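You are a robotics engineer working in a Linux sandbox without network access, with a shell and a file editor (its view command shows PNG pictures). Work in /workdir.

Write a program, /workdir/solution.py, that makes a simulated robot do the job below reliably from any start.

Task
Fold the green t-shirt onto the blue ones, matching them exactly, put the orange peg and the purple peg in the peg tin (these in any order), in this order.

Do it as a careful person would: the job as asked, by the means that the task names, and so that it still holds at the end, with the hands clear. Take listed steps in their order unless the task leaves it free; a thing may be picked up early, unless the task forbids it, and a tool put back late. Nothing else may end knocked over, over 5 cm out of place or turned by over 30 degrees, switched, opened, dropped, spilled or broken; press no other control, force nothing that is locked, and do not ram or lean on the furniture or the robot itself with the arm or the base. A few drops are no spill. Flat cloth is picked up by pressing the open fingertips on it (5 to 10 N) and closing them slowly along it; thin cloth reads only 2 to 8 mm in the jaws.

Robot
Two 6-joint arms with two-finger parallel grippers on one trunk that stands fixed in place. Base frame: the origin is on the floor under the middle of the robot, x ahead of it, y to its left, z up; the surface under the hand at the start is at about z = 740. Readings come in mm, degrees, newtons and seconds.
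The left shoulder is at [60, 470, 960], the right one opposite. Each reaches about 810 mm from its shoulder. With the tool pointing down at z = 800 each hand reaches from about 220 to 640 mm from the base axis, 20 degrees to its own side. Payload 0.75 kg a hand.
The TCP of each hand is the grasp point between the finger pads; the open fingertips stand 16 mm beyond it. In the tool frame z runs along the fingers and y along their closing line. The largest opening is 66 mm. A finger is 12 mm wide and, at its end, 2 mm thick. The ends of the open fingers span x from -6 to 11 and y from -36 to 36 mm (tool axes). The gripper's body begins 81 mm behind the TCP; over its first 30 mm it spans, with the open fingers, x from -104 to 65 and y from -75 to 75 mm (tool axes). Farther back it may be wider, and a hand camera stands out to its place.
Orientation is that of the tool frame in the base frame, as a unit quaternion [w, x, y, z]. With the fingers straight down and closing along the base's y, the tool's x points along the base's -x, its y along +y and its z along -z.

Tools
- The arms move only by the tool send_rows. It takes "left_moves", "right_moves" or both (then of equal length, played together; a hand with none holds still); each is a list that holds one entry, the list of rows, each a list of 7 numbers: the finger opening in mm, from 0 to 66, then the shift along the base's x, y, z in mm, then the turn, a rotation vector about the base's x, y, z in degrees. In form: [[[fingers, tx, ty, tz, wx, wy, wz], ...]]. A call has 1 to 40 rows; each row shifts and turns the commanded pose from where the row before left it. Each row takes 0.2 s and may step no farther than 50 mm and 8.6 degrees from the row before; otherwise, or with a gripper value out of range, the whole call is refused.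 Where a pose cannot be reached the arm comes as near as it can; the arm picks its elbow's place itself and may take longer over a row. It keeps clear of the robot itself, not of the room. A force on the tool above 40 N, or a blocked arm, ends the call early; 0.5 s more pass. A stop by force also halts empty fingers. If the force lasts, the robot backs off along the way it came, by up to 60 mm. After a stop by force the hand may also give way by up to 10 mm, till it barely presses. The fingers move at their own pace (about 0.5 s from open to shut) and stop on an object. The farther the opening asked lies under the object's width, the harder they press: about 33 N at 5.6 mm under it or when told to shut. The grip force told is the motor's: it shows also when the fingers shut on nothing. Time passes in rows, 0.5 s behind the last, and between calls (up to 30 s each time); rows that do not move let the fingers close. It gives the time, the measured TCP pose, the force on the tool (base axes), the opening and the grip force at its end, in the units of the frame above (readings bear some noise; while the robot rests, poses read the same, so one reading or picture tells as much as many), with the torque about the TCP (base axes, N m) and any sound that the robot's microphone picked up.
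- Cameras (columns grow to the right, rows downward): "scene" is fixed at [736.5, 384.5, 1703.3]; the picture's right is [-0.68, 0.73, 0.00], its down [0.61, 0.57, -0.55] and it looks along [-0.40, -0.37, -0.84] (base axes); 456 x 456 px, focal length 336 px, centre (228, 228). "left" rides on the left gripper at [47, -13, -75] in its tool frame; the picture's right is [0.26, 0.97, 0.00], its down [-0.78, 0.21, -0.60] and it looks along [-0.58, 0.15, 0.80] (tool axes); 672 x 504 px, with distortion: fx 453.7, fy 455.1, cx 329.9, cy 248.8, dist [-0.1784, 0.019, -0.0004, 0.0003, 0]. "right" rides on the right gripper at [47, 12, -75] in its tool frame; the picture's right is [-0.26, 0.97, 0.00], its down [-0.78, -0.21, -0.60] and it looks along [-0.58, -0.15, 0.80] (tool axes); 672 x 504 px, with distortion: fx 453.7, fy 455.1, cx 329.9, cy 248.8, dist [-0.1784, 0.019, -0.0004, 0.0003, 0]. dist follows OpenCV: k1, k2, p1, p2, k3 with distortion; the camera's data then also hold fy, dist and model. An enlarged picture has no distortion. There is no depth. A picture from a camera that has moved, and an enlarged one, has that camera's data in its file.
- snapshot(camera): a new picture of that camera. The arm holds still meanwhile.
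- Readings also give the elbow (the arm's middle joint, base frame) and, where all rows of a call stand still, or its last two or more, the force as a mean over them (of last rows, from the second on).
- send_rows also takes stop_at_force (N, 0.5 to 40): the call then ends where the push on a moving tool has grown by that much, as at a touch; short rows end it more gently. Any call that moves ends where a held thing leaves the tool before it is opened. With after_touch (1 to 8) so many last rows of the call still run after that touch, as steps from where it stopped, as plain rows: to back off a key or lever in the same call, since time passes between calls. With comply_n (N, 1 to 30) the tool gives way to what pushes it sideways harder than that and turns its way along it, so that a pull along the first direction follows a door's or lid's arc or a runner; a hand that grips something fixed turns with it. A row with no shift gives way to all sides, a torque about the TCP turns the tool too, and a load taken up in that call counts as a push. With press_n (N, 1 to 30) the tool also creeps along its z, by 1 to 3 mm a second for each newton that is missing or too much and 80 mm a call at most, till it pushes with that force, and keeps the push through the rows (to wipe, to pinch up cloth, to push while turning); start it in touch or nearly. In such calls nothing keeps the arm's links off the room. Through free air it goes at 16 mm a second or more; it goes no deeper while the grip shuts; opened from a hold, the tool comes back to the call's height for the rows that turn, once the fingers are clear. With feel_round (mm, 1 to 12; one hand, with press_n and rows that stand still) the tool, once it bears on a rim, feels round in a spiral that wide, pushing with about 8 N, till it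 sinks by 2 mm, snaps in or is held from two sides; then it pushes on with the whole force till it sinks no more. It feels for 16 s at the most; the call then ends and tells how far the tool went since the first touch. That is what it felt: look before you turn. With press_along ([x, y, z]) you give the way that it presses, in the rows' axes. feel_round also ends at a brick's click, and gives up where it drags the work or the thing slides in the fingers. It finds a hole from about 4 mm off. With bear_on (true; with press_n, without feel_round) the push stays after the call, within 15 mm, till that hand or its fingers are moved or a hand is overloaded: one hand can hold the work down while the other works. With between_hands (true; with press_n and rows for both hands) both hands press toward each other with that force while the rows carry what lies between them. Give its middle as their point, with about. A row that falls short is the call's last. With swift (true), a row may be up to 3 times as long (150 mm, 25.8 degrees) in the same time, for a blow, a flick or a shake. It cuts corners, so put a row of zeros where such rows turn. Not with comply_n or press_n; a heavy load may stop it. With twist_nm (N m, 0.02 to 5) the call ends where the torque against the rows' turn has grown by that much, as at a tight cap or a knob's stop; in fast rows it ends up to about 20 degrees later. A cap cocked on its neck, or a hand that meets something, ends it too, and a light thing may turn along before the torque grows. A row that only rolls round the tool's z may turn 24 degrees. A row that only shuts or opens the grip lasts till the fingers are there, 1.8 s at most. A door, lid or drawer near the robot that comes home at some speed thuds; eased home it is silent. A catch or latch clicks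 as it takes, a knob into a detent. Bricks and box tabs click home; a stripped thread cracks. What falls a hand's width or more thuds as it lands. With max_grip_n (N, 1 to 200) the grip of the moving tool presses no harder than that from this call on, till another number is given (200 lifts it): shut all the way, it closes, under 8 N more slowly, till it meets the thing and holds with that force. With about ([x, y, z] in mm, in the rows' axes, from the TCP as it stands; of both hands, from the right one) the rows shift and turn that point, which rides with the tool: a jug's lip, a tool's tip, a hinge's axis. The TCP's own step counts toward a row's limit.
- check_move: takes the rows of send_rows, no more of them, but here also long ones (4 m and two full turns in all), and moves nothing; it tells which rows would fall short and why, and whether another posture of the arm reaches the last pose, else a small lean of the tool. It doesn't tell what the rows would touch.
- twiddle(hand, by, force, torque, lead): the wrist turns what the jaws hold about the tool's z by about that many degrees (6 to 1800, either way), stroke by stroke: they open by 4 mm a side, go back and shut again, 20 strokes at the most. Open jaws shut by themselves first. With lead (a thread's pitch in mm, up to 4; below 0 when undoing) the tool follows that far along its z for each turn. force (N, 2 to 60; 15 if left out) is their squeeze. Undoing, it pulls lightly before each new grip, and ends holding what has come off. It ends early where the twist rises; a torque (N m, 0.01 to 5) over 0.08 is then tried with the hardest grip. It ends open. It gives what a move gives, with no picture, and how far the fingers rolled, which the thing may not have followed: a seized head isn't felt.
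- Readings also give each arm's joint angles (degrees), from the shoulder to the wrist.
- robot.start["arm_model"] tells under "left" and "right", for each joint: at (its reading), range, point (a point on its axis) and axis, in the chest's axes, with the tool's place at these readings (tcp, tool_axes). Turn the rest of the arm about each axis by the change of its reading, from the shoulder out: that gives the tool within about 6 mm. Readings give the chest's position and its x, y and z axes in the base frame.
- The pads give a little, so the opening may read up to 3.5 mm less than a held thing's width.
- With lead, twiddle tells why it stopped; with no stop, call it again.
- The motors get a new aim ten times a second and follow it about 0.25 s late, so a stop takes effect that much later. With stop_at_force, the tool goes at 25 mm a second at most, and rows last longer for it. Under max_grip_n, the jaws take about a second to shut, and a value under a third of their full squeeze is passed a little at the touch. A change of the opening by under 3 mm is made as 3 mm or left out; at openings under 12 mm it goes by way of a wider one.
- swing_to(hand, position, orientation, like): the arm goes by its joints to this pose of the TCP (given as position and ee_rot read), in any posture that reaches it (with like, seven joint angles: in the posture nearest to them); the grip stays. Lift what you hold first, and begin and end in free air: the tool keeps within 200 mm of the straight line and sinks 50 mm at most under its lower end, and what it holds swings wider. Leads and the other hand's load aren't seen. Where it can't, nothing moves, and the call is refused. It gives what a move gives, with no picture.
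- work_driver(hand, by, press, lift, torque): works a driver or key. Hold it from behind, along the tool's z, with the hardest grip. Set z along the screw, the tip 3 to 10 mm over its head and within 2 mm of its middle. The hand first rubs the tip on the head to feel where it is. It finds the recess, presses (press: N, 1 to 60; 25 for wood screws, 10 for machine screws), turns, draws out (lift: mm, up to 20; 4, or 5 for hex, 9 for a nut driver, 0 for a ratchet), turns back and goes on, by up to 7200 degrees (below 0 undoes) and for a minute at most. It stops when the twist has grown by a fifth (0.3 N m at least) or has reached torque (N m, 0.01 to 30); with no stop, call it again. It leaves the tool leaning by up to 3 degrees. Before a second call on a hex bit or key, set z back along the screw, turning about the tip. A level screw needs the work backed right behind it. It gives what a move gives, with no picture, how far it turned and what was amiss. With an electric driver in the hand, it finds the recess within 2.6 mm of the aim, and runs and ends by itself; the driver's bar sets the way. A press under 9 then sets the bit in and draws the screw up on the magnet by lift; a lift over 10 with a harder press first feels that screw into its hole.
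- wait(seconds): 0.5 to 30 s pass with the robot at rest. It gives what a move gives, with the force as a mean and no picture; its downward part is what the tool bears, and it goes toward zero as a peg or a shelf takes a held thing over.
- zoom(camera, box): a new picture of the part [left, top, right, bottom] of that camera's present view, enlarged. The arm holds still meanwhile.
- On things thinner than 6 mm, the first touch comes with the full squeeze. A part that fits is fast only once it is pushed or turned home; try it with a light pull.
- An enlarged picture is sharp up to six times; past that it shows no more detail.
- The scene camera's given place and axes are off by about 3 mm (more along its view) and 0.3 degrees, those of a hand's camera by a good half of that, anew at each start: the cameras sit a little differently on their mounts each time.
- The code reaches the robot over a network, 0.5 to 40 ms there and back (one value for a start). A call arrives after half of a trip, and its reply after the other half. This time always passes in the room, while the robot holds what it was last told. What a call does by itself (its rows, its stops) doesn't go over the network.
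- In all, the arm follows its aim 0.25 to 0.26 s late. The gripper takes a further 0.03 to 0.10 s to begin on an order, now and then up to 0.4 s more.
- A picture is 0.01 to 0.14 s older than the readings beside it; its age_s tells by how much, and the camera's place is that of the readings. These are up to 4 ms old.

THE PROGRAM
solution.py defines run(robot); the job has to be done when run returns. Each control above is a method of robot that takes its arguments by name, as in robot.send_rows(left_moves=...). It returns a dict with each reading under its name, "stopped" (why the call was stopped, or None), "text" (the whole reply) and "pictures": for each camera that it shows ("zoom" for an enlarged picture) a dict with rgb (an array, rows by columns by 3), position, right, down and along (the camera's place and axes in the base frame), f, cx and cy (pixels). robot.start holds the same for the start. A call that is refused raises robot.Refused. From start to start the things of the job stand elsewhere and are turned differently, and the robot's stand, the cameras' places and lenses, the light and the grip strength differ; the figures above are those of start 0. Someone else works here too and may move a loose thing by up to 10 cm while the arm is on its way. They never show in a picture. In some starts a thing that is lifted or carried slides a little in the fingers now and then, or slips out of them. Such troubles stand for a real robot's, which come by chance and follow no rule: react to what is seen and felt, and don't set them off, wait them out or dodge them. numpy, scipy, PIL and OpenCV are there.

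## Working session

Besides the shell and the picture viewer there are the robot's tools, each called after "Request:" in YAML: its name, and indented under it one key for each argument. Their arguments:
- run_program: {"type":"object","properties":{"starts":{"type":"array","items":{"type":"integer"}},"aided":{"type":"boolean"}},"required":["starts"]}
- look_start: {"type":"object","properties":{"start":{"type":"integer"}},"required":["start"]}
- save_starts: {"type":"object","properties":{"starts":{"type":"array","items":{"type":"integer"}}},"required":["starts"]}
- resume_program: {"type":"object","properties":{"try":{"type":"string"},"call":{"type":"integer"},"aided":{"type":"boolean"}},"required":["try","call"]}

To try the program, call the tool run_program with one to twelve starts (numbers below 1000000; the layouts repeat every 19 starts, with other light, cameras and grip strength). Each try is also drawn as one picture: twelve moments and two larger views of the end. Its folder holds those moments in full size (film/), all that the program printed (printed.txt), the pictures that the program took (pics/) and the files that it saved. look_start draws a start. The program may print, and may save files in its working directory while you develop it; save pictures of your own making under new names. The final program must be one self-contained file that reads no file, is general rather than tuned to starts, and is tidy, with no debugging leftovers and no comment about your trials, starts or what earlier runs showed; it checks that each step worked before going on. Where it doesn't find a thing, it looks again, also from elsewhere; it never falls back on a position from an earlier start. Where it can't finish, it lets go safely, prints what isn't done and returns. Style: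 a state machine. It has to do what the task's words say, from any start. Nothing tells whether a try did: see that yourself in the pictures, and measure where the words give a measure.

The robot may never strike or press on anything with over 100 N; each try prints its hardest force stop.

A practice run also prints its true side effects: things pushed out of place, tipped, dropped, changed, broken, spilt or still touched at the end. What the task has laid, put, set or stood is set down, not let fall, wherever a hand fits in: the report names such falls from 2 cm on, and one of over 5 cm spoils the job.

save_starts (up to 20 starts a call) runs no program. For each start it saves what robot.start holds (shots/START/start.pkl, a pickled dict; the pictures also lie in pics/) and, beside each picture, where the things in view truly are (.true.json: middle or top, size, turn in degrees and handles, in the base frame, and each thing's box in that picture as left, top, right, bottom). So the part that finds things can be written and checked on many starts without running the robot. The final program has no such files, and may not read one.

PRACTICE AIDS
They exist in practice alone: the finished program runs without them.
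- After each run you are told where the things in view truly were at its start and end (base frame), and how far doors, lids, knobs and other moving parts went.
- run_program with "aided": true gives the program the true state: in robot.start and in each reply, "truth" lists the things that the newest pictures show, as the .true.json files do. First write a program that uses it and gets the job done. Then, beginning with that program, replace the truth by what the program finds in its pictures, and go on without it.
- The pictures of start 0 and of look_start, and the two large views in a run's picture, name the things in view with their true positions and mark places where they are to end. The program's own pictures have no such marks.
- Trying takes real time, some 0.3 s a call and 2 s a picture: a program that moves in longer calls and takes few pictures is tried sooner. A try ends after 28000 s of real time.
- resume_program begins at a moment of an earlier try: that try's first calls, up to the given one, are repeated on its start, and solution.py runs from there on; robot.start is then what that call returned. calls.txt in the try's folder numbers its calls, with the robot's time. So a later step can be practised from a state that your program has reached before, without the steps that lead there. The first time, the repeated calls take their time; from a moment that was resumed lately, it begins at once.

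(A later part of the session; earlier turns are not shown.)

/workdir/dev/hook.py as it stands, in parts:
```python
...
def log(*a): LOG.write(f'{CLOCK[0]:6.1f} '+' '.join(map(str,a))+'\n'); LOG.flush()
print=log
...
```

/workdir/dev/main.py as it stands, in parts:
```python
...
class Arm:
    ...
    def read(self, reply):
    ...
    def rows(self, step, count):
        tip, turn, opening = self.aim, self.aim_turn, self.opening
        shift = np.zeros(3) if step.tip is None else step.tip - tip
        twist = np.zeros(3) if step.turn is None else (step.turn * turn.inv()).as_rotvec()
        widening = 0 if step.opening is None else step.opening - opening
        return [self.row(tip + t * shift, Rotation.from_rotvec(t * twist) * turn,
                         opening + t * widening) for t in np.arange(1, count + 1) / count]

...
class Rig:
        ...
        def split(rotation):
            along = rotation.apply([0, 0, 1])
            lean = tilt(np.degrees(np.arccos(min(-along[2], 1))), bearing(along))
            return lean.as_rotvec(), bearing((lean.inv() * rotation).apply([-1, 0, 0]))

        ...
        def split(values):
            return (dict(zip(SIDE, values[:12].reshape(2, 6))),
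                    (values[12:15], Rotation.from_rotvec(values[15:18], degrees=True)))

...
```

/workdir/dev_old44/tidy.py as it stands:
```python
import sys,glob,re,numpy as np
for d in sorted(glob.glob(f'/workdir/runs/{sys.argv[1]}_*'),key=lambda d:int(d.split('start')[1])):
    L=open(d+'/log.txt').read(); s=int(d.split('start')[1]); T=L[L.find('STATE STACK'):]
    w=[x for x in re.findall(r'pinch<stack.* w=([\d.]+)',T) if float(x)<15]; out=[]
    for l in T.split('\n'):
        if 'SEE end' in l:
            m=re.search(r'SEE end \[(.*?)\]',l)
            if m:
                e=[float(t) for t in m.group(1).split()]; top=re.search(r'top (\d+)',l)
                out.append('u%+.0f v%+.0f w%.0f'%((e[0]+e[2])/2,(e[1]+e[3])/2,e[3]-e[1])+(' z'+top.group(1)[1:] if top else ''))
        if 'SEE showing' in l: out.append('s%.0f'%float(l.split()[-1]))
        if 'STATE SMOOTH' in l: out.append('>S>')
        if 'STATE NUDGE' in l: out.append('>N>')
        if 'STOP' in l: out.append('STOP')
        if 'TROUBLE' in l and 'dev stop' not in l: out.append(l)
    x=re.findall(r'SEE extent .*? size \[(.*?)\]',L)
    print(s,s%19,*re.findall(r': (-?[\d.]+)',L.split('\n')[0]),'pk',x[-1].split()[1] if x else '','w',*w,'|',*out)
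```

Request:
run_program:
  starts: [608,609,613,614,616,617,618,619,620,621,625,626]
  aided: true

```text
start 608: the program ran to its end; ended at 188 s after 105 calls; force stops 0; side effects: none; picture: runs/050_start608/film.png
truly, at the start (base frame, mm): green t-shirt middle [413.0, -20.0, 742.0], its own corners (two of the hem, then the upper outer ends) [[182.0, -187.0, 742.0], [182.0, 146.0, 742.0], [528.0, 232.0, 743.0], [528.0, -272.0, 743.0]], the middle of its top edge [616.0, -20.0, 742.0], 100% lying open; orange peg middle [314.0, 396.0, 748.0], turned 149.0 degrees; wash tin top [575.0, -424.0, 744.0], turned -77.0 degrees; purple peg middle [386.0, 224.0, 748.0], turned -138.0 degrees; folded blue t-shirt middle [295.0, -439.0, 771.0], turned -93.0 degrees; folded blue t-shirt middle [293.0, -439.0, 750.0], turned -96.0 degrees; peg tin middle [575.0, -424.0, 762.0], turned -77.0 degrees
truly, at the end (base frame, mm): green t-shirt middle [298.0, -443.0, 796.0], its own corners (two of the hem, then the upper outer ends) [[392.0, -397.0, 786.0], [386.0, -506.0, 788.0], [335.0, -393.0, 797.0], [327.0, -460.0, 790.0]], the middle of its top edge [398.0, -461.0, 789.0], 25% lying open; orange peg middle [314.0, 396.0, 748.0], turned 149.0 degrees; wash tin top [575.0, -424.0, 744.0], turned -77.0 degrees; purple peg middle [386.0, 224.0, 748.0], turned -138.0 degrees; folded blue t-shirt middle [295.0, -439.0, 771.0], turned -94.0 degrees; folded blue t-shirt middle [293.0, -439.0, 750.0], turned -96.0 degrees

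start 609: the program ran to its end; ended at 234 s after 129 calls; force stops 0; side effects: none; picture: runs/050_start609/film.png
truly, at the start (base frame, mm): green t-shirt middle [424.0, -20.0, 742.0], its own corners (two of the hem, then the upper outer ends) [[193.0, -187.0, 742.0], [193.0, 146.0, 742.0], [539.0, 232.0, 743.0], [538.0, -272.0, 743.0]], the middle of its top edge [627.0, -20.0, 742.0], 100% lying open; orange peg middle [334.0, 308.0, 748.0], turned -90.0 degrees; wash tin top [569.0, -369.0, 744.0], turned -101.0 degrees; purple peg middle [605.0, 288.0, 748.0], turned -101.0 degrees
truly, at the end (base frame, mm): green t-shirt middle [306.0, -447.0, 795.0], its own corners (two of the hem, then the upper outer ends) [[402.0, -390.0, 787.0], [401.0, -494.0, 788.0], [344.0, -396.0, 797.0], [340.0, -469.0, 790.0]], the middle of its top edge [407.0, -436.0, 789.0], 25% lying open; orange peg middle [334.0, 308.0, 748.0], turned -90.0 degrees; wash tin top [569.0, -369.0, 744.0], turned -101.0 degrees; purple peg middle [569.0, 427.0, 748.0], turned -101.0 degrees; folded blue t-shirt middle [307.0, -437.0, 771.0], turned -89.0 degrees; folded blue t-shirt middle [305.0, -433.0, 750.0], turned -91.0 degrees; peg tin middle [569.0, -369.0, 762.0], turned -101.0 degrees

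start 613: the program ran to its end; ended at 233 s after 128 calls; force stops 0; side effects: none; picture: runs/050_start613/film.png
truly, at the start (base frame, mm): green t-shirt middle [413.0, -120.0, 742.0], its own corners (two of the hem, then the upper outer ends) [[181.0, -287.0, 742.0], [182.0, 46.0, 742.0], [528.0, 132.0, 743.0], [528.0, -373.0, 743.0]], the middle of its top edge [616.0, -120.0, 742.0], 100% lying open; orange peg middle [336.0, 382.0, 748.0], turned -137.0 degrees; wash tin top [509.0, -520.0, 744.0], turned -89.0 degrees; purple peg middle [229.0, 132.0, 748.0], turned -179.0 degrees; folded blue t-shirt middle [299.0, -535.0, 771.0], turned -96.0 degrees; folded blue t-shirt middle [297.0, -537.0, 750.0], turned -98.0 degrees; peg tin middle [509.0, -520.0, 762.0], turned -89.0 degrees
truly, at the end (base frame, mm): green t-shirt middle [294.0, -535.0, 796.0], its own corners (two of the hem, then the upper outer ends) [[395.0, -478.0, 788.0], [393.0, -598.0, 786.0], [318.0, -481.0, 790.0], [324.0, -556.0, 794.0]], the middle of its top edge [392.0, -557.0, 787.0], 25% lying open; orange peg middle [336.0, 382.0, 748.0], turned -137.0 degrees; wash tin top [509.0, -520.0, 744.0], turned -89.0 degrees; purple peg middle [289.0, 247.0, 748.0], turned -176.0 degrees; folded blue t-shirt middle [299.0, -535.0, 771.0], turned -96.0 degrees; folded blue t-shirt middle [297.0, -537.0, 750.0], turned -98.0 degrees; peg tin middle [509.0, -520.0, 762.0], turned -89.0 degrees

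start 614: the program ran to its end; ended at 270 s after 151 calls; force stops 0; side effects: none; picture: runs/050_start614/film.png
truly, at the start (base frame, mm): green t-shirt middle [463.0, -120.0, 742.0], its own corners (two of the hem, then the upper outer ends) [[231.0, -287.0, 742.0], [232.0, 46.0, 742.0], [578.0, 132.0, 743.0], [578.0, -373.0, 743.0]], the middle of its top edge [666.0, -120.0, 742.0], 100% lying open; orange peg middle [288.0, 130.0, 748.0], turned 6.0 degrees; wash tin top [663.0, -448.0, 744.0], turned -58.0 degrees; purple peg middle [430.0, 161.0, 748.0], turned -80.0 degrees; folded blue t-shirt middle [345.0, -565.0, 771.0], turned -92.0 degrees; folded blue t-shirt middle [344.0, -564.0, 750.0], turned -94.0 degrees; peg tin middle [663.0, -448.0, 762.0], turned -58.0 degrees
truly, at the end (base frame, mm): green t-shirt middle [348.0, -560.0, 794.0], its own corners (two of the hem, then the upper outer ends) [[446.0, -511.0, 788.0], [436.0, -623.0, 787.0], [390.0, -508.0, 792.0], [377.0, -579.0, 791.0]], the middle of its top edge [451.0, -564.0, 790.0], 26% lying open; orange peg middle [303.0, 248.0, 748.0], turned 7.0 degrees; wash tin top [663.0, -448.0, 744.0], turned -58.0 degrees; purple peg middle [419.0, 301.0, 748.0], turned -80.0 degrees; folded blue t-shirt middle [345.0, -565.0, 771.0], turned -92.0 degrees; folded blue t-shirt middle [344.0, -564.0, 750.0], turned -94.0 degrees

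start 616: the program ran to its end; ended at 240 s after 130 calls; force stops 0; side effects: none; picture: runs/050_start616/film.png
truly, at the start (base frame, mm): green t-shirt middle [413.0, -20.0, 742.0], its own corners (two of the hem, then the upper outer ends) [[181.0, -187.0, 742.0], [182.0, 146.0, 742.0], [528.0, 232.0, 743.0], [528.0, -273.0, 743.0]], the middle of its top edge [616.0, -20.0, 742.0], 100% lying open; orange peg middle [311.0, 220.0, 748.0], turned 22.0 degrees; wash tin top [560.0, -358.0, 744.0], turned -89.0 degrees; purple peg middle [409.0, 325.0, 748.0], turned -80.0 degrees; peg tin middle [560.0, -358.0, 762.0], turned -89.0 degrees; folded blue t-shirt middle [304.0, -436.0, 771.0], turned -93.0 degrees; folded blue t-shirt middle [303.0, -436.0, 750.0], turned -96.0 degrees
truly, at the end (base frame, mm): green t-shirt middle [303.0, -462.0, 793.0], its own corners (two of the hem, then the upper outer ends) [[392.0, -412.0, 787.0], [370.0, -546.0, 771.0], [347.0, -409.0, 800.0], [342.0, -481.0, 791.0]], the middle of its top edge [414.0, -469.0, 783.0], 27% lying open; orange peg middle [295.0, 425.0, 748.0], turned 23.0 degrees; wash tin top [560.0, -358.0, 744.0], turned -89.0 degrees; purple peg middle [409.0, 325.0, 748.0], turned -80.0 degrees; folded blue t-shirt middle [304.0, -436.0, 771.0], turned -93.0 degrees; folded blue t-shirt middle [303.0, -436.0, 750.0], turned -96.0 degrees

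start 617: the program ran to its end; ended at 207 s after 110 calls; force stops 0; side effects: none; picture: runs/050_start617/film.png
truly, at the start (base frame, mm): green t-shirt middle [440.0, -43.0, 742.0], its own corners (two of the hem, then the upper outer ends) [[214.0, -217.0, 742.0], [203.0, 116.0, 742.0], [547.0, 213.0, 743.0], [562.0, -291.0, 742.0]], the middle of its top edge [643.0, -36.0, 742.0], 100% lying open; orange peg middle [298.0, 201.0, 748.0], turned 174.0 degrees; wash tin top [655.0, -368.0, 744.0], turned -78.0 degrees; purple peg middle [581.0, 346.0, 748.0], turned 45.0 degrees
truly, at the end (base frame, mm): green t-shirt middle [338.0, -492.0, 795.0], its own corners (two of the hem, then the upper outer ends) [[442.0, -434.0, 788.0], [423.0, -554.0, 787.0], [379.0, -427.0, 795.0], [347.0, -518.0, 790.0]], the middle of its top edge [442.0, -498.0, 790.0], 25% lying open; orange peg middle [298.0, 201.0, 748.0], turned 174.0 degrees; wash tin top [655.0, -368.0, 744.0], turned -78.0 degrees; purple peg middle [581.0, 346.0, 748.0], turned 45.0 degrees; folded blue t-shirt middle [343.0, -493.0, 771.0], turned -91.0 degrees; folded blue t-shirt middle [341.0, -492.0, 750.0], turned -94.0 degrees

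start 618: the program ran to its end; ended at 209 s after 110 calls; force stops 0; side effects: none; picture: runs/050_start618/film.png
truly, at the start (base frame, mm): green t-shirt middle [440.0, -49.0, 742.0], its own corners (two of the hem, then the upper outer ends) [[204.0, -209.0, 742.0], [214.0, 124.0, 742.0], [562.0, 199.0, 743.0], [547.0, -305.0, 743.0]], the middle of its top edge [643.0, -55.0, 742.0], 100% lying open; orange peg middle [319.0, 309.0, 748.0], turned 98.0 degrees; wash tin top [670.0, -386.0, 744.0], turned -96.0 degrees; purple peg middle [525.0, 334.0, 748.0], turned -103.0 degrees; folded blue t-shirt middle [346.0, -473.0, 771.0], turned -88.0 degrees; folded blue t-shirt middle [345.0, -470.0, 750.0], turned -91.0 degrees
truly, at the end (base frame, mm): green t-shirt middle [347.0, -468.0, 794.0], its own corners (two of the hem, then the upper outer ends) [[462.0, -424.0, 798.0], [430.0, -544.0, 787.0], [393.0, -410.0, 791.0], [356.0, -492.0, 791.0]], the middle of its top edge [451.0, -466.0, 790.0], 26% lying open; wash tin top [670.0, -386.0, 744.0], turned -96.0 degrees; purple peg middle [525.0, 334.0, 748.0], turned -103.0 degrees; folded blue t-shirt middle [346.0, -473.0, 771.0], turned -88.0 degrees; folded blue t-shirt middle [345.0, -470.0, 750.0], turned -91.0 degrees

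start 619: the program ran to its end; ended at 382 s after 199 calls; force stops 0; side effects: none; picture: runs/050_start619/film.png
truly, at the start (base frame, mm): green t-shirt middle [463.0, -70.0, 742.0], its own corners (two of the hem, then the upper outer ends) [[231.0, -237.0, 742.0], [232.0, 96.0, 742.0], [578.0, 182.0, 743.0], [578.0, -323.0, 743.0]], the middle of its top edge [666.0, -70.0, 742.0], 100% lying open; orange peg middle [402.0, 181.0, 748.0], turned -123.0 degrees; wash tin top [607.0, -446.0, 744.0], turned -70.0 degrees; purple peg middle [568.0, 286.0, 748.0], turned 64.0 degrees; folded blue t-shirt middle [346.0, -487.0, 771.0], turned -89.0 degrees; folded blue t-shirt middle [344.0, -484.0, 750.0], turned -91.0 degrees
truly, at the end (base frame, mm): green t-shirt middle [348.0, -493.0, 796.0], its own corners (two of the hem, then the upper outer ends) [[458.0, -468.0, 791.0], [426.0, -554.0, 785.0], [383.0, -436.0, 795.0], [361.0, -505.0, 791.0]], the middle of its top edge [450.0, -497.0, 797.0], 24% lying open; orange peg middle [387.0, 276.0, 748.0], turned -123.0 degrees; wash tin top [607.0, -446.0, 744.0], turned -70.0 degrees; purple peg middle [506.0, 364.0, 748.0], turned 64.0 degrees; folded blue t-shirt middle [346.0, -487.0, 771.0], turned -88.0 degrees; folded blue t-shirt middle [344.0, -484.0, 750.0], turned -91.0 degrees

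start 620: the program ran to its end; ended at 250 s after 145 calls; force stops 0; side effects: none; picture: runs/050_start620/film.png
truly, at the start (base frame, mm): green t-shirt middle [413.0, -20.0, 742.0], its own corners (two of the hem, then the upper outer ends) [[182.0, -187.0, 742.0], [182.0, 146.0, 742.0], [528.0, 232.0, 743.0], [528.0, -272.0, 743.0]], the middle of its top edge [616.0, -20.0, 742.0], 100% lying open; orange peg middle [284.0, 188.0, 748.0], turned 148.0 degrees; wash tin top [559.0, -361.0, 744.0], turned -90.0 degrees; purple peg middle [538.0, 329.0, 748.0], turned 50.0 degrees; folded blue t-shirt middle [295.0, -390.0, 771.0], turned -89.0 degrees; folded blue t-shirt middle [293.0, -387.0, 750.0], turned -92.0 degrees; peg tin middle [559.0, -361.0, 762.0], turned -90.0 degrees
truly, at the end (base frame, mm): green t-shirt middle [295.0, -394.0, 796.0], its own corners (two of the hem, then the upper outer ends) [[401.0, -344.0, 788.0], [381.0, -467.0, 787.0], [327.0, -324.0, 795.0], [319.0, -441.0, 793.0]], the middle of its top edge [395.0, -405.0, 792.0], 24% lying open; orange peg middle [313.0, 296.0, 748.0], turned 148.0 degrees; wash tin top [559.0, -361.0, 744.0], turned -90.0 degrees; purple peg middle [482.0, 366.0, 748.0], turned 49.0 degrees; folded blue t-shirt middle [295.0, -390.0, 771.0], turned -89.0 degrees; folded blue t-shirt middle [293.0, -387.0, 750.0], turned -92.0 degrees

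start 621: the program ran to its end; ended at 282 s after 157 calls; force stops 0; side effects: none; picture: runs/050_start621/film.png
truly, at the start (base frame, mm): green t-shirt middle [485.0, -169.0, 742.0], its own corners (two of the hem, then the upper outer ends) [[250.0, -330.0, 742.0], [257.0, 3.0, 742.0], [606.0, 81.0, 743.0], [594.0, -424.0, 743.0]], the middle of its top edge [688.0, -174.0, 742.0], 100% lying open; orange peg middle [401.0, 99.0, 748.0], turned 128.0 degrees; wash tin top [652.0, -477.0, 744.0], turned -83.0 degrees; purple peg middle [359.0, 218.0, 748.0], turned -62.0 degrees; folded blue t-shirt middle [358.0, -564.0, 771.0], turned -89.0 degrees; folded blue t-shirt middle [357.0, -561.0, 750.0], turned -91.0 degrees; peg tin middle [652.0, -477.0, 762.0], turned -83.0 degrees
truly, at the end (base frame, mm): green t-shirt middle [364.0, -561.0, 794.0], its own corners (two of the hem, then the upper outer ends) [[466.0, -497.0, 786.0], [459.0, -633.0, 788.0], [397.0, -513.0, 787.0], [391.0, -574.0, 790.0]], the middle of its top edge [467.0, -563.0, 789.0], 27% lying open; orange peg middle [424.0, 328.0, 748.0], turned 128.0 degrees; wash tin top [652.0, -477.0, 744.0], turned -83.0 degrees; purple peg middle [303.0, 270.0, 748.0], turned -63.0 degrees; folded blue t-shirt middle [358.0, -564.0, 771.0], turned -89.0 degrees; folded blue t-shirt middle [357.0, -561.0, 750.0], turned -91.0 degrees

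start 625: the program ran to its end; ended at 205 s after 110 calls; force stops 0; side effects: none; picture: runs/050_start625/film.png
truly, at the start (base frame, mm): green t-shirt middle [480.0, -72.0, 742.0], its own corners (two of the hem, then the upper outer ends) [[240.0, -226.0, 742.0], [258.0, 107.0, 742.0], [604.0, 173.0, 743.0], [582.0, -329.0, 743.0]], the middle of its top edge [683.0, -82.0, 742.0], 100% lying open; orange peg middle [267.0, 279.0, 748.0], turned 96.0 degrees; wash tin top [620.0, -440.0, 744.0], turned -79.0 degrees; purple peg middle [433.0, 344.0, 748.0], turned 36.0 degrees; folded blue t-shirt middle [342.0, -511.0, 771.0], turned -93.0 degrees; folded blue t-shirt middle [341.0, -511.0, 750.0], turned -96.0 degrees
truly, at the end (base frame, mm): green t-shirt middle [342.0, -507.0, 795.0], its own corners (two of the hem, then the upper outer ends) [[440.0, -458.0, 787.0], [414.0, -565.0, 786.0], [380.0, -439.0, 797.0], [378.0, -532.0, 791.0]], the middle of its top edge [449.0, -517.0, 786.0], 26% lying open; orange peg middle [267.0, 279.0, 748.0], turned 96.0 degrees; wash tin top [620.0, -440.0, 744.0], turned -79.0 degrees; purple peg middle [433.0, 344.0, 748.0], turned 36.0 degrees; folded blue t-shirt middle [342.0, -511.0, 771.0], turned -93.0 degrees; folded blue t-shirt middle [341.0, -511.0, 750.0], turned -96.0 degrees

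start 626: the program ran to its end; ended at 269 s after 156 calls; force stops 0; side effects: none; picture: runs/050_start626/film.png
truly, at the start (base frame, mm): green t-shirt middle [413.0, -70.0, 742.0], its own corners (two of the hem, then the upper outer ends) [[181.0, -237.0, 742.0], [182.0, 96.0, 742.0], [528.0, 182.0, 743.0], [528.0, -323.0, 743.0]], the middle of its top edge [616.0, -70.0, 742.0], 100% lying open; orange peg middle [290.0, 143.0, 748.0], turned -10.0 degrees; wash tin top [564.0, -460.0, 744.0], turned -86.0 degrees; purple peg middle [454.0, 206.0, 748.0], turned 23.0 degrees; folded blue t-shirt middle [299.0, -485.0, 771.0], turned -90.0 degrees; folded blue t-shirt middle [283.0, -481.0, 750.0], turned -92.0 degrees
truly, at the end (base frame, mm): green t-shirt middle [299.0, -489.0, 794.0], its own corners (two of the hem, then the upper outer ends) [[401.0, -456.0, 789.0], [391.0, -547.0, 787.0], [337.0, -427.0, 795.0], [314.0, -505.0, 792.0]], the middle of its top edge [397.0, -493.0, 788.0], 26% lying open; orange peg middle [298.0, 248.0, 748.0], turned -10.0 degrees; wash tin top [564.0, -460.0, 744.0], turned -86.0 degrees; purple peg middle [418.0, 307.0, 748.0], turned 22.0 degrees; folded blue t-shirt middle [299.0, -485.0, 771.0], turned -90.0 degrees; folded blue t-shirt middle [283.0, -481.0, 750.0], turned -92.0 degrees
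```

```bash
cd /workdir; python3 dev/tidy.py 050; python3 dev/grip.py 050 | cut -c1-150; python3 dev/seq.py 050 - 266x6 extent:-1 end:0 end:-1; grep -E 'STATE|SEE (packet|strip|edge)|STOP' runs/050_start619/log.txt | sed -n '/FOLD_HEM/,$p' | cut -c1-150
```

```text
608 0 pk 171. w 7.0 | n-16 f+4 v+7 w184 z23 s7 c20 >L(0,-24)> n-16 f+4 v-10 w187 z17 s5 c12
609 1 pk 185. w 7.8 | n-8 f+4 v+4 w191 z21 s9 c74 >L(0,-28)> n-8 f+2 v-14 w192 z19 s5 c23
613 5 pk 181. w 6.6 | n-10 f-4 v-6 w194 z22 s8 c0 >L(0,-14)> n-10 f-6 v-6 w194 z22 s0 c0
614 6 pk 182. w 7.7 | n-12 f+4 v+2 w191 z22 s0 c194 >L(0,-14)> n-14 f+4 v-1 w192 z20 s0 c99
616 8 pk 186. w 8.3 | n-12 f+2 v-3 w192 z28 s11 c24 >L(0,-19)> n-12 f+4 v-29 w190 z17 s8 c187
617 9 pk 174. w 8.0 | n-10 f-0 v+0 w191 z28 s13 c1 >L(0,-25)> n-6 f-0 v-2 w187 z16 s0 c11
618 10 pk 182. w 7.8 | n-14 f+10 v+4 w192 z20 s7 c0 >L(0,-24)> n-12 f+10 v+1 w196 z13 s0 c0
619 11 pk 172. w 3.3 5.0 8.2 | n-18 f+6 v-5 w188 z35 s22 c241 >L(0,-16)> n-12 f+6 v-7 w188 z34 s19 c3 >P(0,-17)> n-14 f+8 v-13 w186 z31 s16 c10
620 12 pk 168. w 8.6 | n-16 f+6 v-8 w179 z28 s13 c151 >L(0,-14)> n-14 f+6 v-11 w182 z22 s11 c44
621 13 pk 184. w 8.1 | n-20 f+6 v+6 w196 z34 s15 c146 >L(0,-33)> n-16 f+8 v-1 w196 z15 s6 c48
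625 17 pk 168. w 7.5 | n-10 f+2 v+0 w187 z29 s15 c0 >L(0,-25)> n-10 f+4 v-0 w187 z20 s11 c24
626 18 pk 176. w 7.4 | n-24 f+10 v+4 w188 z30 s14 c3 >L(0,-30)> n-24 f+12 v-6 w192 z18 s0 c32 >P(-32,0)> n-18 f+6 v-5 w190 z21 s0 c170
050 608  0 pile 300 -432 | w 171 fit +5 edge -1 bite 35 e+5 z 5 | rel -70 e-5 z63 | left-tip 169 tip-right 15 | v +7 s 7 7.0 6.3
050 609  1 pile 302 -434 | w 185 fit -1 edge +4 bite 31 e+9 z 5 | rel -82 e-8 z63 | left-tip 181 tip-right 10 | v +4 s 9 7.8 6.4
050 613  5 pile 290 -535 | w 181 fit +1 edge+12 bite 24 e+5 z 8 | rel -84 e-6 z65 | left-tip 175 tip-right 19 | v -6 s 8 6.6 5.1
050 614  6 pile 345 -563 | w 181 fit +9 edge +1 bite 36 e+3 z 7 | rel -73 e-4 z65 | left-tip 170 tip-right 21 | v +2 s 0 7.7 7.0
050 616  8 pile 308 -432 | w 186 fit-10 edge +7 bite 32 e+8 z 7 | rel -80 e-7 z66 | left-tip 173 tip-right 19 | v -3 s11 8.3 7.6
050 617  9 pile 339 -492 | w 174 fit +6 edge +3 bite 33 e+3 z 8 | rel -72 e-16 z63 | left-tip 168 tip-right 23 | v +0 s13 8.0 6.6
050 618 10 pile 347 -469 | w 182 fit +6 edge +2 bite 32 e+6 z 5 | rel -77 e-7 z65 | left-tip 177 tip-right 15 | v +4 s 7 7.8 6.0
050 619 11 pile 348 -486 | w 171 fit +9 edge -7 bite 47 e+5 z11 | rel -58 e-9 z65 | left-tip 147 tip-right 41 | v -5 s22 8.2 7.6
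050 620 12 pile 294 -386 | w 168 fit +2 edge -1 bite 35 e+6 z10 | rel -67 e-8 z64 | left-tip 148 tip-right 31 | v -8 s13 8.6 7.1
050 621 13 pile 364 -555 | w 184 fit +8 edge -1 bite 37 e+3 z 8 | rel -73 e-6 z65 | left-tip 177 tip-right 19 | v +6 s15 8.1 6.4
050 625 17 pile 341 -512 | w 168 fit +0 edge +3 bite 33 e+5 z 8 | rel -68 e-5 z66 | left-tip 162 tip-right 25 | v +0 s15 7.5 6.8
050 626 18 pile 291 -480 | w 175 fit+15 edge -2 bite 34 e+4 z 8 | rel -71 e-8 z65 | left-tip 169 tip-right 19 | v +4 s14 7.4 6.5
[ 3.224e+02 -4.813e+02  1.772e+02  4.200e+00  1.700e+00  3.410e+01
  5.200e+00  7.500e+00 -7.290e+01 -7.400e+00  6.460e+01  1.679e+02
  2.150e+01  4.000e-01  1.120e+01]
[26.  52.   6.4  6.1  4.6  4.9  1.8  1.8  7.   3.   1.  10.5  8.   4.8
  5.3]
 134.2 STATE FOLD_HEM call 94
 138.1 SEE edge [-0.  5.  0.]
 148.8 SEE edge [ 0. -4.  0.]
 166.3 STATE INSPECT call 110
 173.7 SEE packet (548,-5,0.4) [89.] share 0.98  | true c [538, -2] hem [637, -32, 745] [637, 44, 760] neck [645, -3, 742] top 789
 173.7 STATE BRING_ALONGSIDE call 112
 191.1 STATE INSPECT call 119
 193.0 SEE packet (355,-284,-0.8) [91.] share 0.95  | true c [344, -279] hem [443, -312, 745] [444, -237, 761] neck [450, -283, 742] top 788
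 193.0 STATE BRING_ALONGSIDE call 121
 214.2 SEE packet (355,-282,-2.7) [90.] share 1.00  | true c [344, -279] hem [443, -312, 745] [444, -237, 761] neck [450, -283, 742] top 788
 214.2 STATE STACK call 128
 222.0 SEE edge [ 0.  2. -0.]
 230.9 STATE INSPECT call 135
 233.2 SEE packet (356,-295,-4.9) [92.] share 0.96  | true c [346, -287] hem [442, -324, 745] [449, -247, 760] neck [452, -297, 742] top 778
 233.2 STATE BRING_ALONGSIDE call 137
 254.8 SEE packet (357,-291,-7.5) [90.] share 1.00  | true c [346, -287] hem [442, -324, 745] [449, -247, 760] neck [452, -297, 742] top 778
 266.2 STATE INSPECT call 149
 267.9 SEE packet (341,-274,3.3) [90.] share 0.96  | true c [330, -270] hem [431, -294, 744] [427, -217, 761] neck [437, -266, 742] top 777
 267.9 STATE BRING_ALONGSIDE call 151
 289.1 SEE packet (341,-272,1.1) [90.] share 1.00  | true c [330, -270] hem [431, -294, 744] [427, -217, 761] neck [437, -266, 742] top 777
 289.1 STATE STACK call 158
 296.9 SEE edge [-0.  1. -0.]
 304.4 STATE INSPECT call 165
 307.1 SEE packet (342,-281,0.6) [88.] share 0.94  | true c [331, -275] hem [431, -303, 745] [431, -227, 761] neck [438, -274, 742] top 777
 307.1 STATE BRING_ALONGSIDE call 167
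 328.6 SEE packet (342,-278,-2.4) [90.] share 0.98  | true c [331, -275] hem [431, -303, 745] [431, -227, 761] neck [438, -274, 742] top 777
 328.6 STATE STACK call 174
 336.5 SEE edge [-0. -7.  0.]
 351.4 STATE CHECK_STACK call 184
 358.0 STATE SMOOTH_STACK call 186
 365.6 STATE CHECK_STACK call 190
 369.3 STATE SMOOTH_STACK call 192
 378.6 STATE CHECK_STACK call 197
```

View /workdir/pics/v.png

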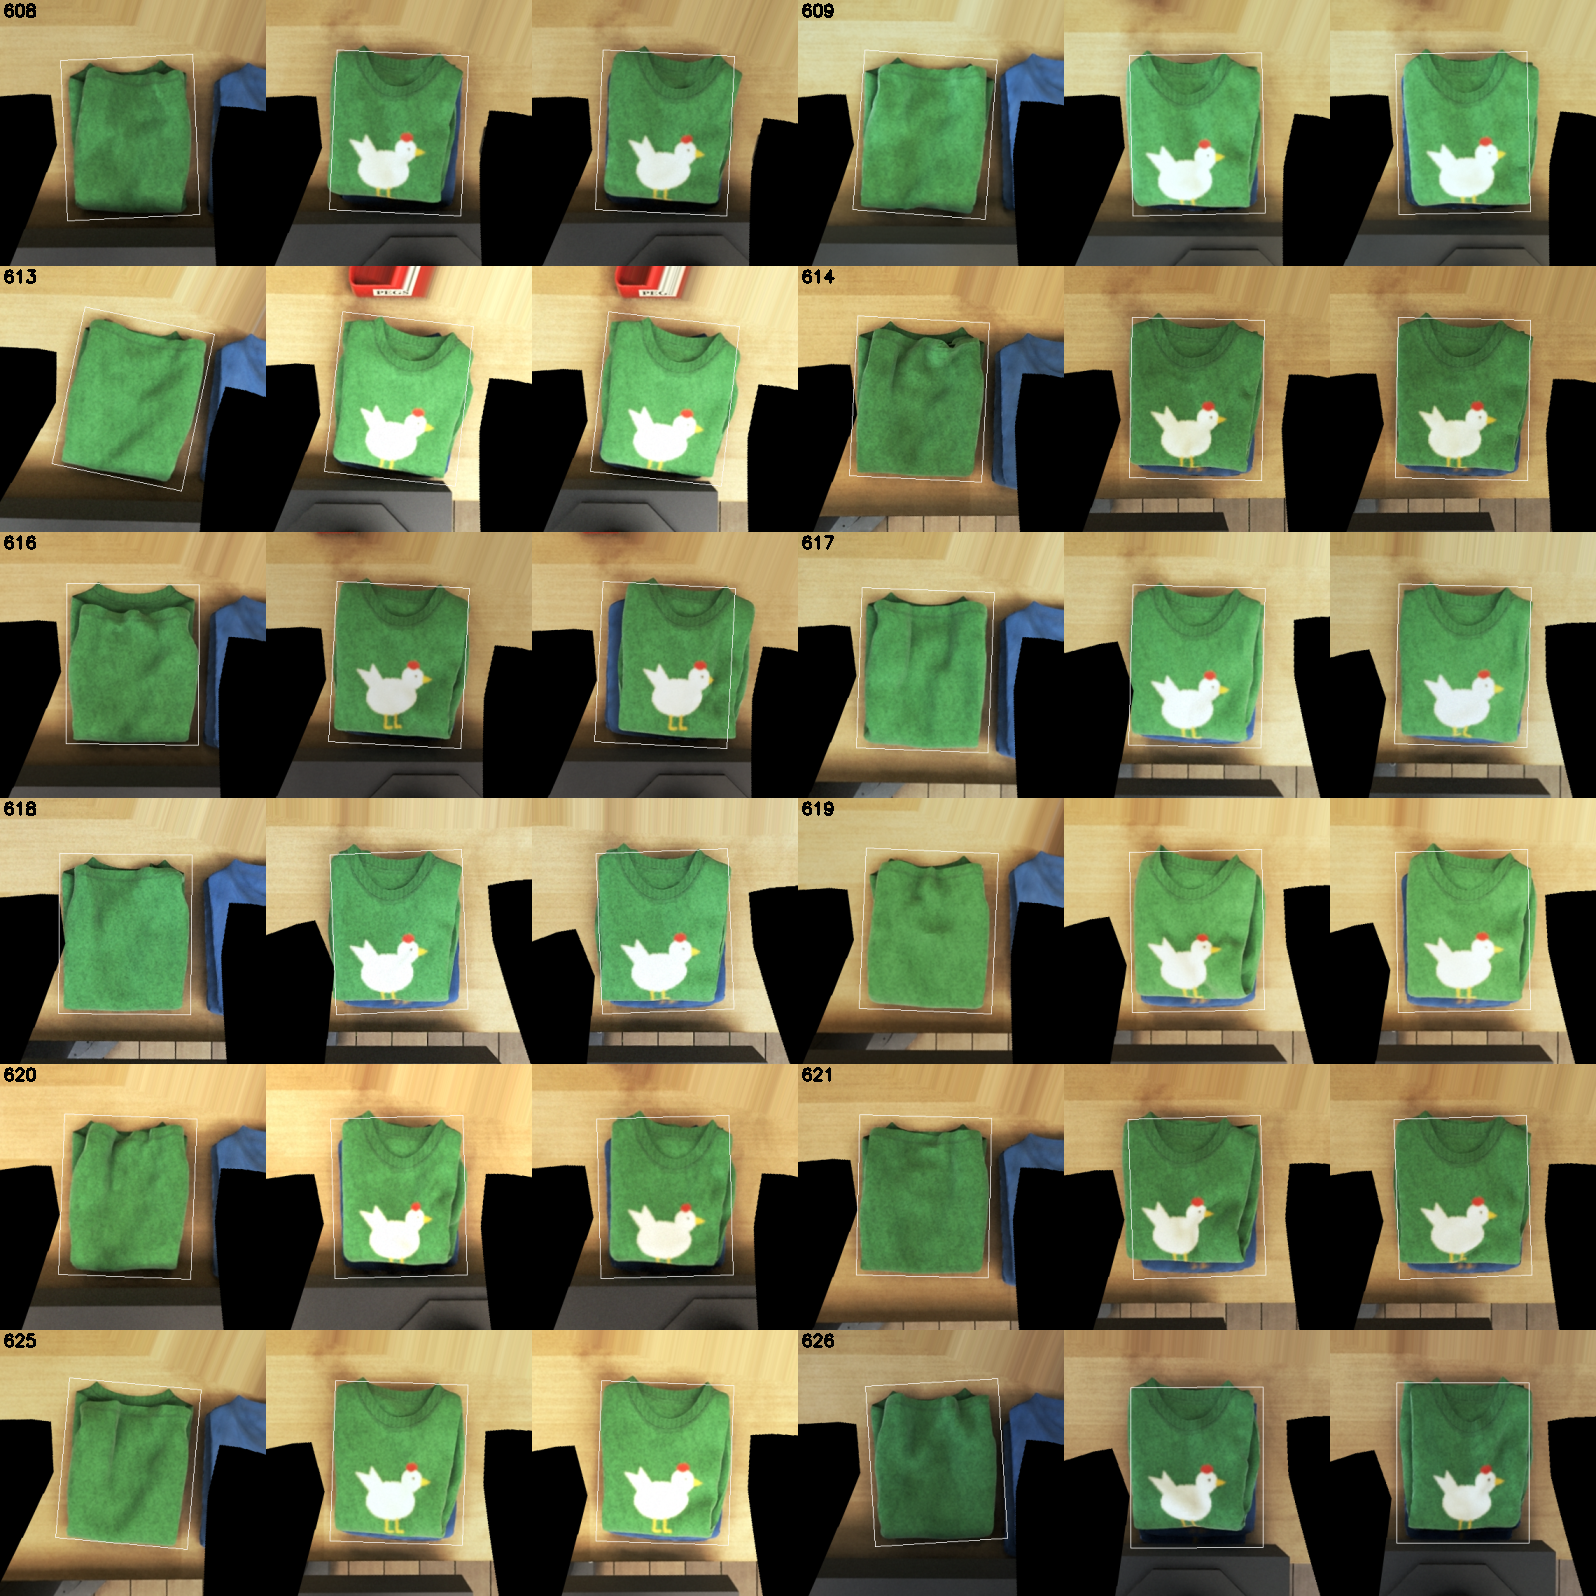

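```bash
cd /workdir; for s in 616 608 609 620 617 626; do echo $s; grep -A5 -m1 'STATE SMOOTH' runs/050_start$s/log.txt | grep 'smooth_stack' | cut -c8-100; done; grep -h ' stack<run' runs/050_start617/log.txt runs/050_start616/log.txt| cut -c8-100; grep -E 'pinch' runs/050_start619/log.txt | sed -n '/stack/,$p' | grep -v travel | cut -c1-100; grep -E 'SEE extent' runs/050_start619/log.txt | cut -c1-90;  python3 dev/seq.py 050 619 260x6 extent:0 shift:4 extent:1 extent:2 shift:-2 shift:-1
```

```text
616
  travel<smooth_stack r tip=[ 290. -488.  842.] e=[  5.  -0. -13.] Fz=2 w=65.5 
  smooth_stack<run r tip=[ 295. -490.  789.] e=[10. -3. -8.] Fz=30 w=65.7 
  smooth_stack<run r tip=[ 291. -508.  788.] e=[ 7. -2. -9.] Fz=18 w=65.2 
  smooth_stack<run r tip=[ 295. -510.  850.] e=[ 4. -2. -5.] Fz=-2 w=65.5 
608
  travel<smooth_stack r tip=[ 285. -467.  846.] e=[ 6.  0. -9.] Fz=2 w=65.9 
  smooth_stack<run r tip=[ 284. -467.  791.] e=[ 6.  0. -6.] Fz=9 w=65.9 
  smooth_stack<run r tip=[ 279. -488.  792.] e=[ 2.  3. -5.] Fz=3 w=65.9 
  smooth_stack<run r tip=[ 280. -487.  859.] e=[1. 2. 4.] Fz=-4 w=65.9 
609
  travel<smooth_stack r tip=[ 286. -480.  843.] e=[  4.  -2. -12.] Fz=2 w=65.9 
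  smooth_stack<run r tip=[ 291. -481.  789.] e=[ 8. -3. -8.] Fz=28 w=65.0 
  smooth_stack<run r tip=[ 290. -501.  790.] e=[ 7.  4. -7.] Fz=10 w=65.9 
  smooth_stack<run r tip=[ 291. -500.  853.] e=[ 1.  0. -2.] Fz=-2 w=65.9 
620
  travel<smooth_stack r tip=[ 283. -438.  845.] e=[  7.   2. -10.] Fz=3 w=65.9 
  smooth_stack<run r tip=[ 282. -440.  791.] e=[ 6.  1. -6.] Fz=10 w=65.9 
  smooth_stack<run r tip=[ 278. -452.  792.] e=[ 2.  2. -5.] Fz=1 w=65.9 
  smooth_stack<run r tip=[ 281. -453.  860.] e=[ 3. -1.  5.] Fz=-4 w=65.9 
617
  travel<smooth_stack r tip=[ 321. -542.  845.] e=[  4.  -7. -10.] Fz=2 w=65.5 
  smooth_stack<run r tip=[ 323. -538.  793.] e=[ 5. -3. -4.] Fz=5 w=65.5 
  smooth_stack<run r tip=[ 327. -563.  799.] e=[10. -2.  2.] Fz=1 w=65.5 
  smooth_stack<run r tip=[ 335. -562.  865.] e=[ 8.  1. 10.] Fz=-3 w=65.5 
626
  travel<smooth_stack r tip=[ 275. -514.  846.] e=[ 4. -3. -9.] Fz=2 w=66.1 
  smooth_stack<run r tip=[ 277. -514.  793.] e=[ 5. -4. -4.] Fz=6 w=66.1 
  smooth_stack<run r tip=[ 281. -543.  799.] e=[ 9. -2.  2.] Fz=1 w=66.1 
  smooth_stack<run r tip=[ 285. -544.  862.] e=[ 4. -1.  7.] Fz=-3 w=66.1 
  stack<run r tip=[ 364. -507.  883.] e=[  5. -11.   1.] Fz=-0 w=7.0 
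  stack<run r tip=[ 359. -544.  831.] e=[  5. -15.   0.] Fz=1 w=6.6 
  stack<run r tip=[ 355. -564.  803.] e=[  3. -16.  -2.] Fz=2 w=6.6 
  stack<run r tip=[ 344. -634.  898.] e=[ -3. -12.   4.] Fz=-2 w=23.4 
  stack<run r tip=[ 335. -441.  879.] e=[ 8.  1. -3.] Fz=0 w=7.6 
  stack<run r tip=[ 328. -494.  828.] e=[11. -5. -6.] Fz=2 w=7.6 
  stack<run r tip=[ 326. -513.  806.] e=[13. -7. -4.] Fz=2 w=7.6 
  stack<run r tip=[ 309. -585.  899.] e=[ 4. -5. -2.] Fz=-4 w=23.6 
 222.0   pinch<stack r tip=[ 377. -210.  814.] e=[ 1. -0. -4.] Fz=1 w=65.7 
 223.6   touch_down<pinch r tip=[ 376. -209.  764.] e=[-0. -1. -2.] Fz=2 w=65.7 
 225.2   touch_down<pinch r tip=[ 376. -208.  762.] e=[1. 0. 4.] Fz=12 w=64.4 press 
 226.9   pinch<stack r tip=[ 380. -232.  750.] e=[5. 4. 7.] Fz=2 w=3.3 
 230.9   pinch<stack r tip=[ 383. -186.  845.] e=[1. 1. 5.] Fz=-2 w=25.4 
 296.9   pinch<stack r tip=[ 358. -202.  813.] e=[ 1. -0. -5.] Fz=2 w=66.0 
 298.5   touch_down<pinch r tip=[ 356. -202.  764.] e=[-1. -1. -2.] Fz=2 w=66.0 
 300.1   touch_down<pinch r tip=[ 357. -202.  762.] e=[-0. -1.  3.] Fz=12 w=64.7 press 
 301.8   pinch<stack r tip=[ 362. -223.  751.] e=[5. 6. 7.] Fz=3 w=5.0 
 304.4   pinch<stack r tip=[ 363. -173.  847.] e=[1. 3. 6.] Fz=-2 w=25.1 
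 336.5   pinch<stack r tip=[ 363. -212.  815.] e=[ 0. -1. -3.] Fz=2 w=66.0 
 338.1   touch_down<pinch r tip=[ 364. -220.  763.] e=[ 2. -1. -3.] Fz=2 w=66.0 
 339.7   touch_down<pinch r tip=[ 364. -220.  762.] e=[ 2. -1.  3.] Fz=10 w=65.0 press 
 341.4   pinch<stack r tip=[ 368. -241.  751.] e=[6. 5. 6.] Fz=3 w=8.2 
 214.2 SEE extent [-110.  -88.  104.   84.] size [213. 172.] frame (355,-282,-2.7) | true 
 254.8 SEE extent [-109.  -87.  104.   86.] size [213. 173.] frame (357,-291,-7.5) | true 
 289.1 SEE extent [-110.  -87.  103.   85.] size [213. 172.] frame (341,-272,1.1) | true c
 328.6 SEE extent [-110.  -86.  104.   85.] size [213. 172.] frame (342,-278,-2.4) | true 
```

View /workdir/pics/v.png

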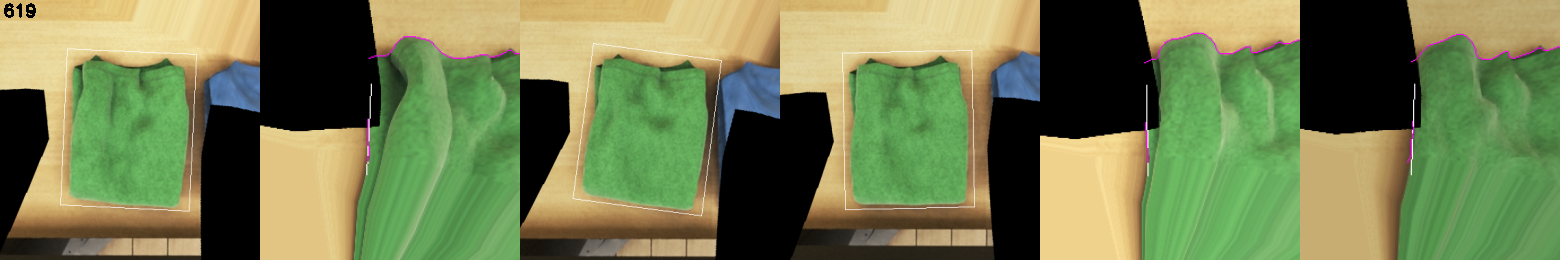

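```bash
cd /workdir; cat > dev/strk.py <<'E'
"""python3 dev/strk.py RUN : each sideways stroke's heights, travel and effect"""
import sys,glob,re,numpy as np
nums=lambda s:np.array([float(x) for x in re.findall(r'-?\d+\.?\d*',s)]); rows=[]
for run in sys.argv[1:]:
  for d in sorted(glob.glob(f'/workdir/runs/{run}_*')):
    L=open(d+'/log.txt').read(); parts=L.split('STATE SMOOTH_STACK')
    def meas(t):
        e=nums(re.findall(r'SEE end \[(.*?)\]',t)[k]); return (e[1]+e[3])/2,float(re.findall(r'SEE showing (\S+)',t)[k]),e[3]
    for a,b in zip(parts,parts[1:]):
        k=-1; m0=meas(a); k=0; m1=meas(b); S=[l for l in b.split('STATE')[0].split('\n') if 'tip=' in l and 'travel' not in l]
        T=[nums(re.search(r'tip=\[(.*?)\]',l).group(1)) for l in S]; F=[float(re.search(r'Fz=(\S+)',l).group(1)) for l in S]
        if abs(T[-2][1]-T[-3][1])<abs(T[-2][0]-T[-3][0]): continue
        rows.append((T[-3][2]+T[-2][2],'%s %s %s z %3.0f %3.0f F %2.0f %2.0f len %2.0f | v %+3.0f -> %+3.0f  s %2.0f -> %2.0f  left %+3.0f'%(run,d[-3:],'P' if 'press' in S[-2] else 'L',T[-3][2]-740,T[-2][2]-740,F[-3],F[-2],T[-3][1]-T[-2][1],m0[0],m1[0],m0[1],m1[1],m1[2]-m0[2])))
print(*[r[1] for r in sorted(rows)],sep='\n')
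E
python3 dev/strk.py 050; for d in runs/044_*; do echo ${d: -3} $(grep -A3 -m1 'STATE SMOOTH' $d/log.txt | grep -m1 'smooth_stack<run' | grep -o 'tip.*Fz=[0-9-]*'); done
```

```text
050 616 L z  49  48 F 30 18 len 18 | v  -3 -> -29  s 11 ->  8  left -27
050 609 L z  49  50 F 28 10 len 20 | v  +4 -> -14  s  9 ->  5  left -17
050 608 L z  51  52 F  9  3 len 21 | v  +7 -> -10  s  7 ->  5  left -16
050 620 L z  51  52 F 10  1 len 12 | v  -8 -> -11  s 13 -> 11  left  -1
050 619 P z  51  53 F  7  4 len 17 | v  -7 -> -13  s 19 -> 16  left  -7
050 613 L z  52  56 F  4 -1 len 13 | v  -6 ->  -6  s  8 ->  0  left  +0
050 618 L z  52  57 F  4  1 len 22 | v  +4 ->  +1  s  7 ->  0  left  -1
050 617 L z  53  59 F  5  1 len 25 | v  +0 ->  -2  s 13 ->  0  left  -5
050 626 L z  53  59 F  6  1 len 29 | v  +4 ->  -6  s 14 ->  0  left  -8
050 619 L z  55  58 F  4  0 len 15 | v  -5 ->  -7  s 22 -> 19  left  -2
050 621 L z  54  59 F  3  1 len 33 | v  +6 ->  -1  s 15 ->  6  left  -7
050 625 L z  54  59 F  4 -1 len 23 | v  +0 ->  -0  s 15 -> 11  left  -1
050 614 L z  56  59 F  3  1 len 13 | v  +2 ->  -1  s  0 ->  0  left  -2
532 tip=[ 289. -460. 794.] e=[ 8. -1. -6.] Fz=5
533 tip=[ 286. -467. 790.] e=[ 4. -0. -10.] Fz=11
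534 tip=[ 275. -474. 799.] e=[ 2. -0. -1.] Fz=4
537 tip=[ 276. -577. 798.] e=[ 3. -2. -2.] Fz=3
538 tip=[ 325. -619. 796.] e=[ 3. -3. -4.] Fz=2
540 tip=[ 294. -474. 797.] e=[ 3. -1. -3.] Fz=3
542 tip=[ 339. -524. 798.] e=[ 6. -3. -2.] Fz=3
544 tip=[ 282. -418. 791.] e=[ 7. 3. -9.] Fz=7
545 tip=[ 346. -618. 796.] e=[ 3. -3. -4.] Fz=2
547 tip=[ 266. -547. 797.] e=[ 4. -1. -3.] Fz=3
549 tip=[ 322. -563. 797.] e=[ 4. -3. -3.] Fz=2
550 tip=[ 281. -542. 798.] e=[ 5. -4. -2.] Fz=2
```

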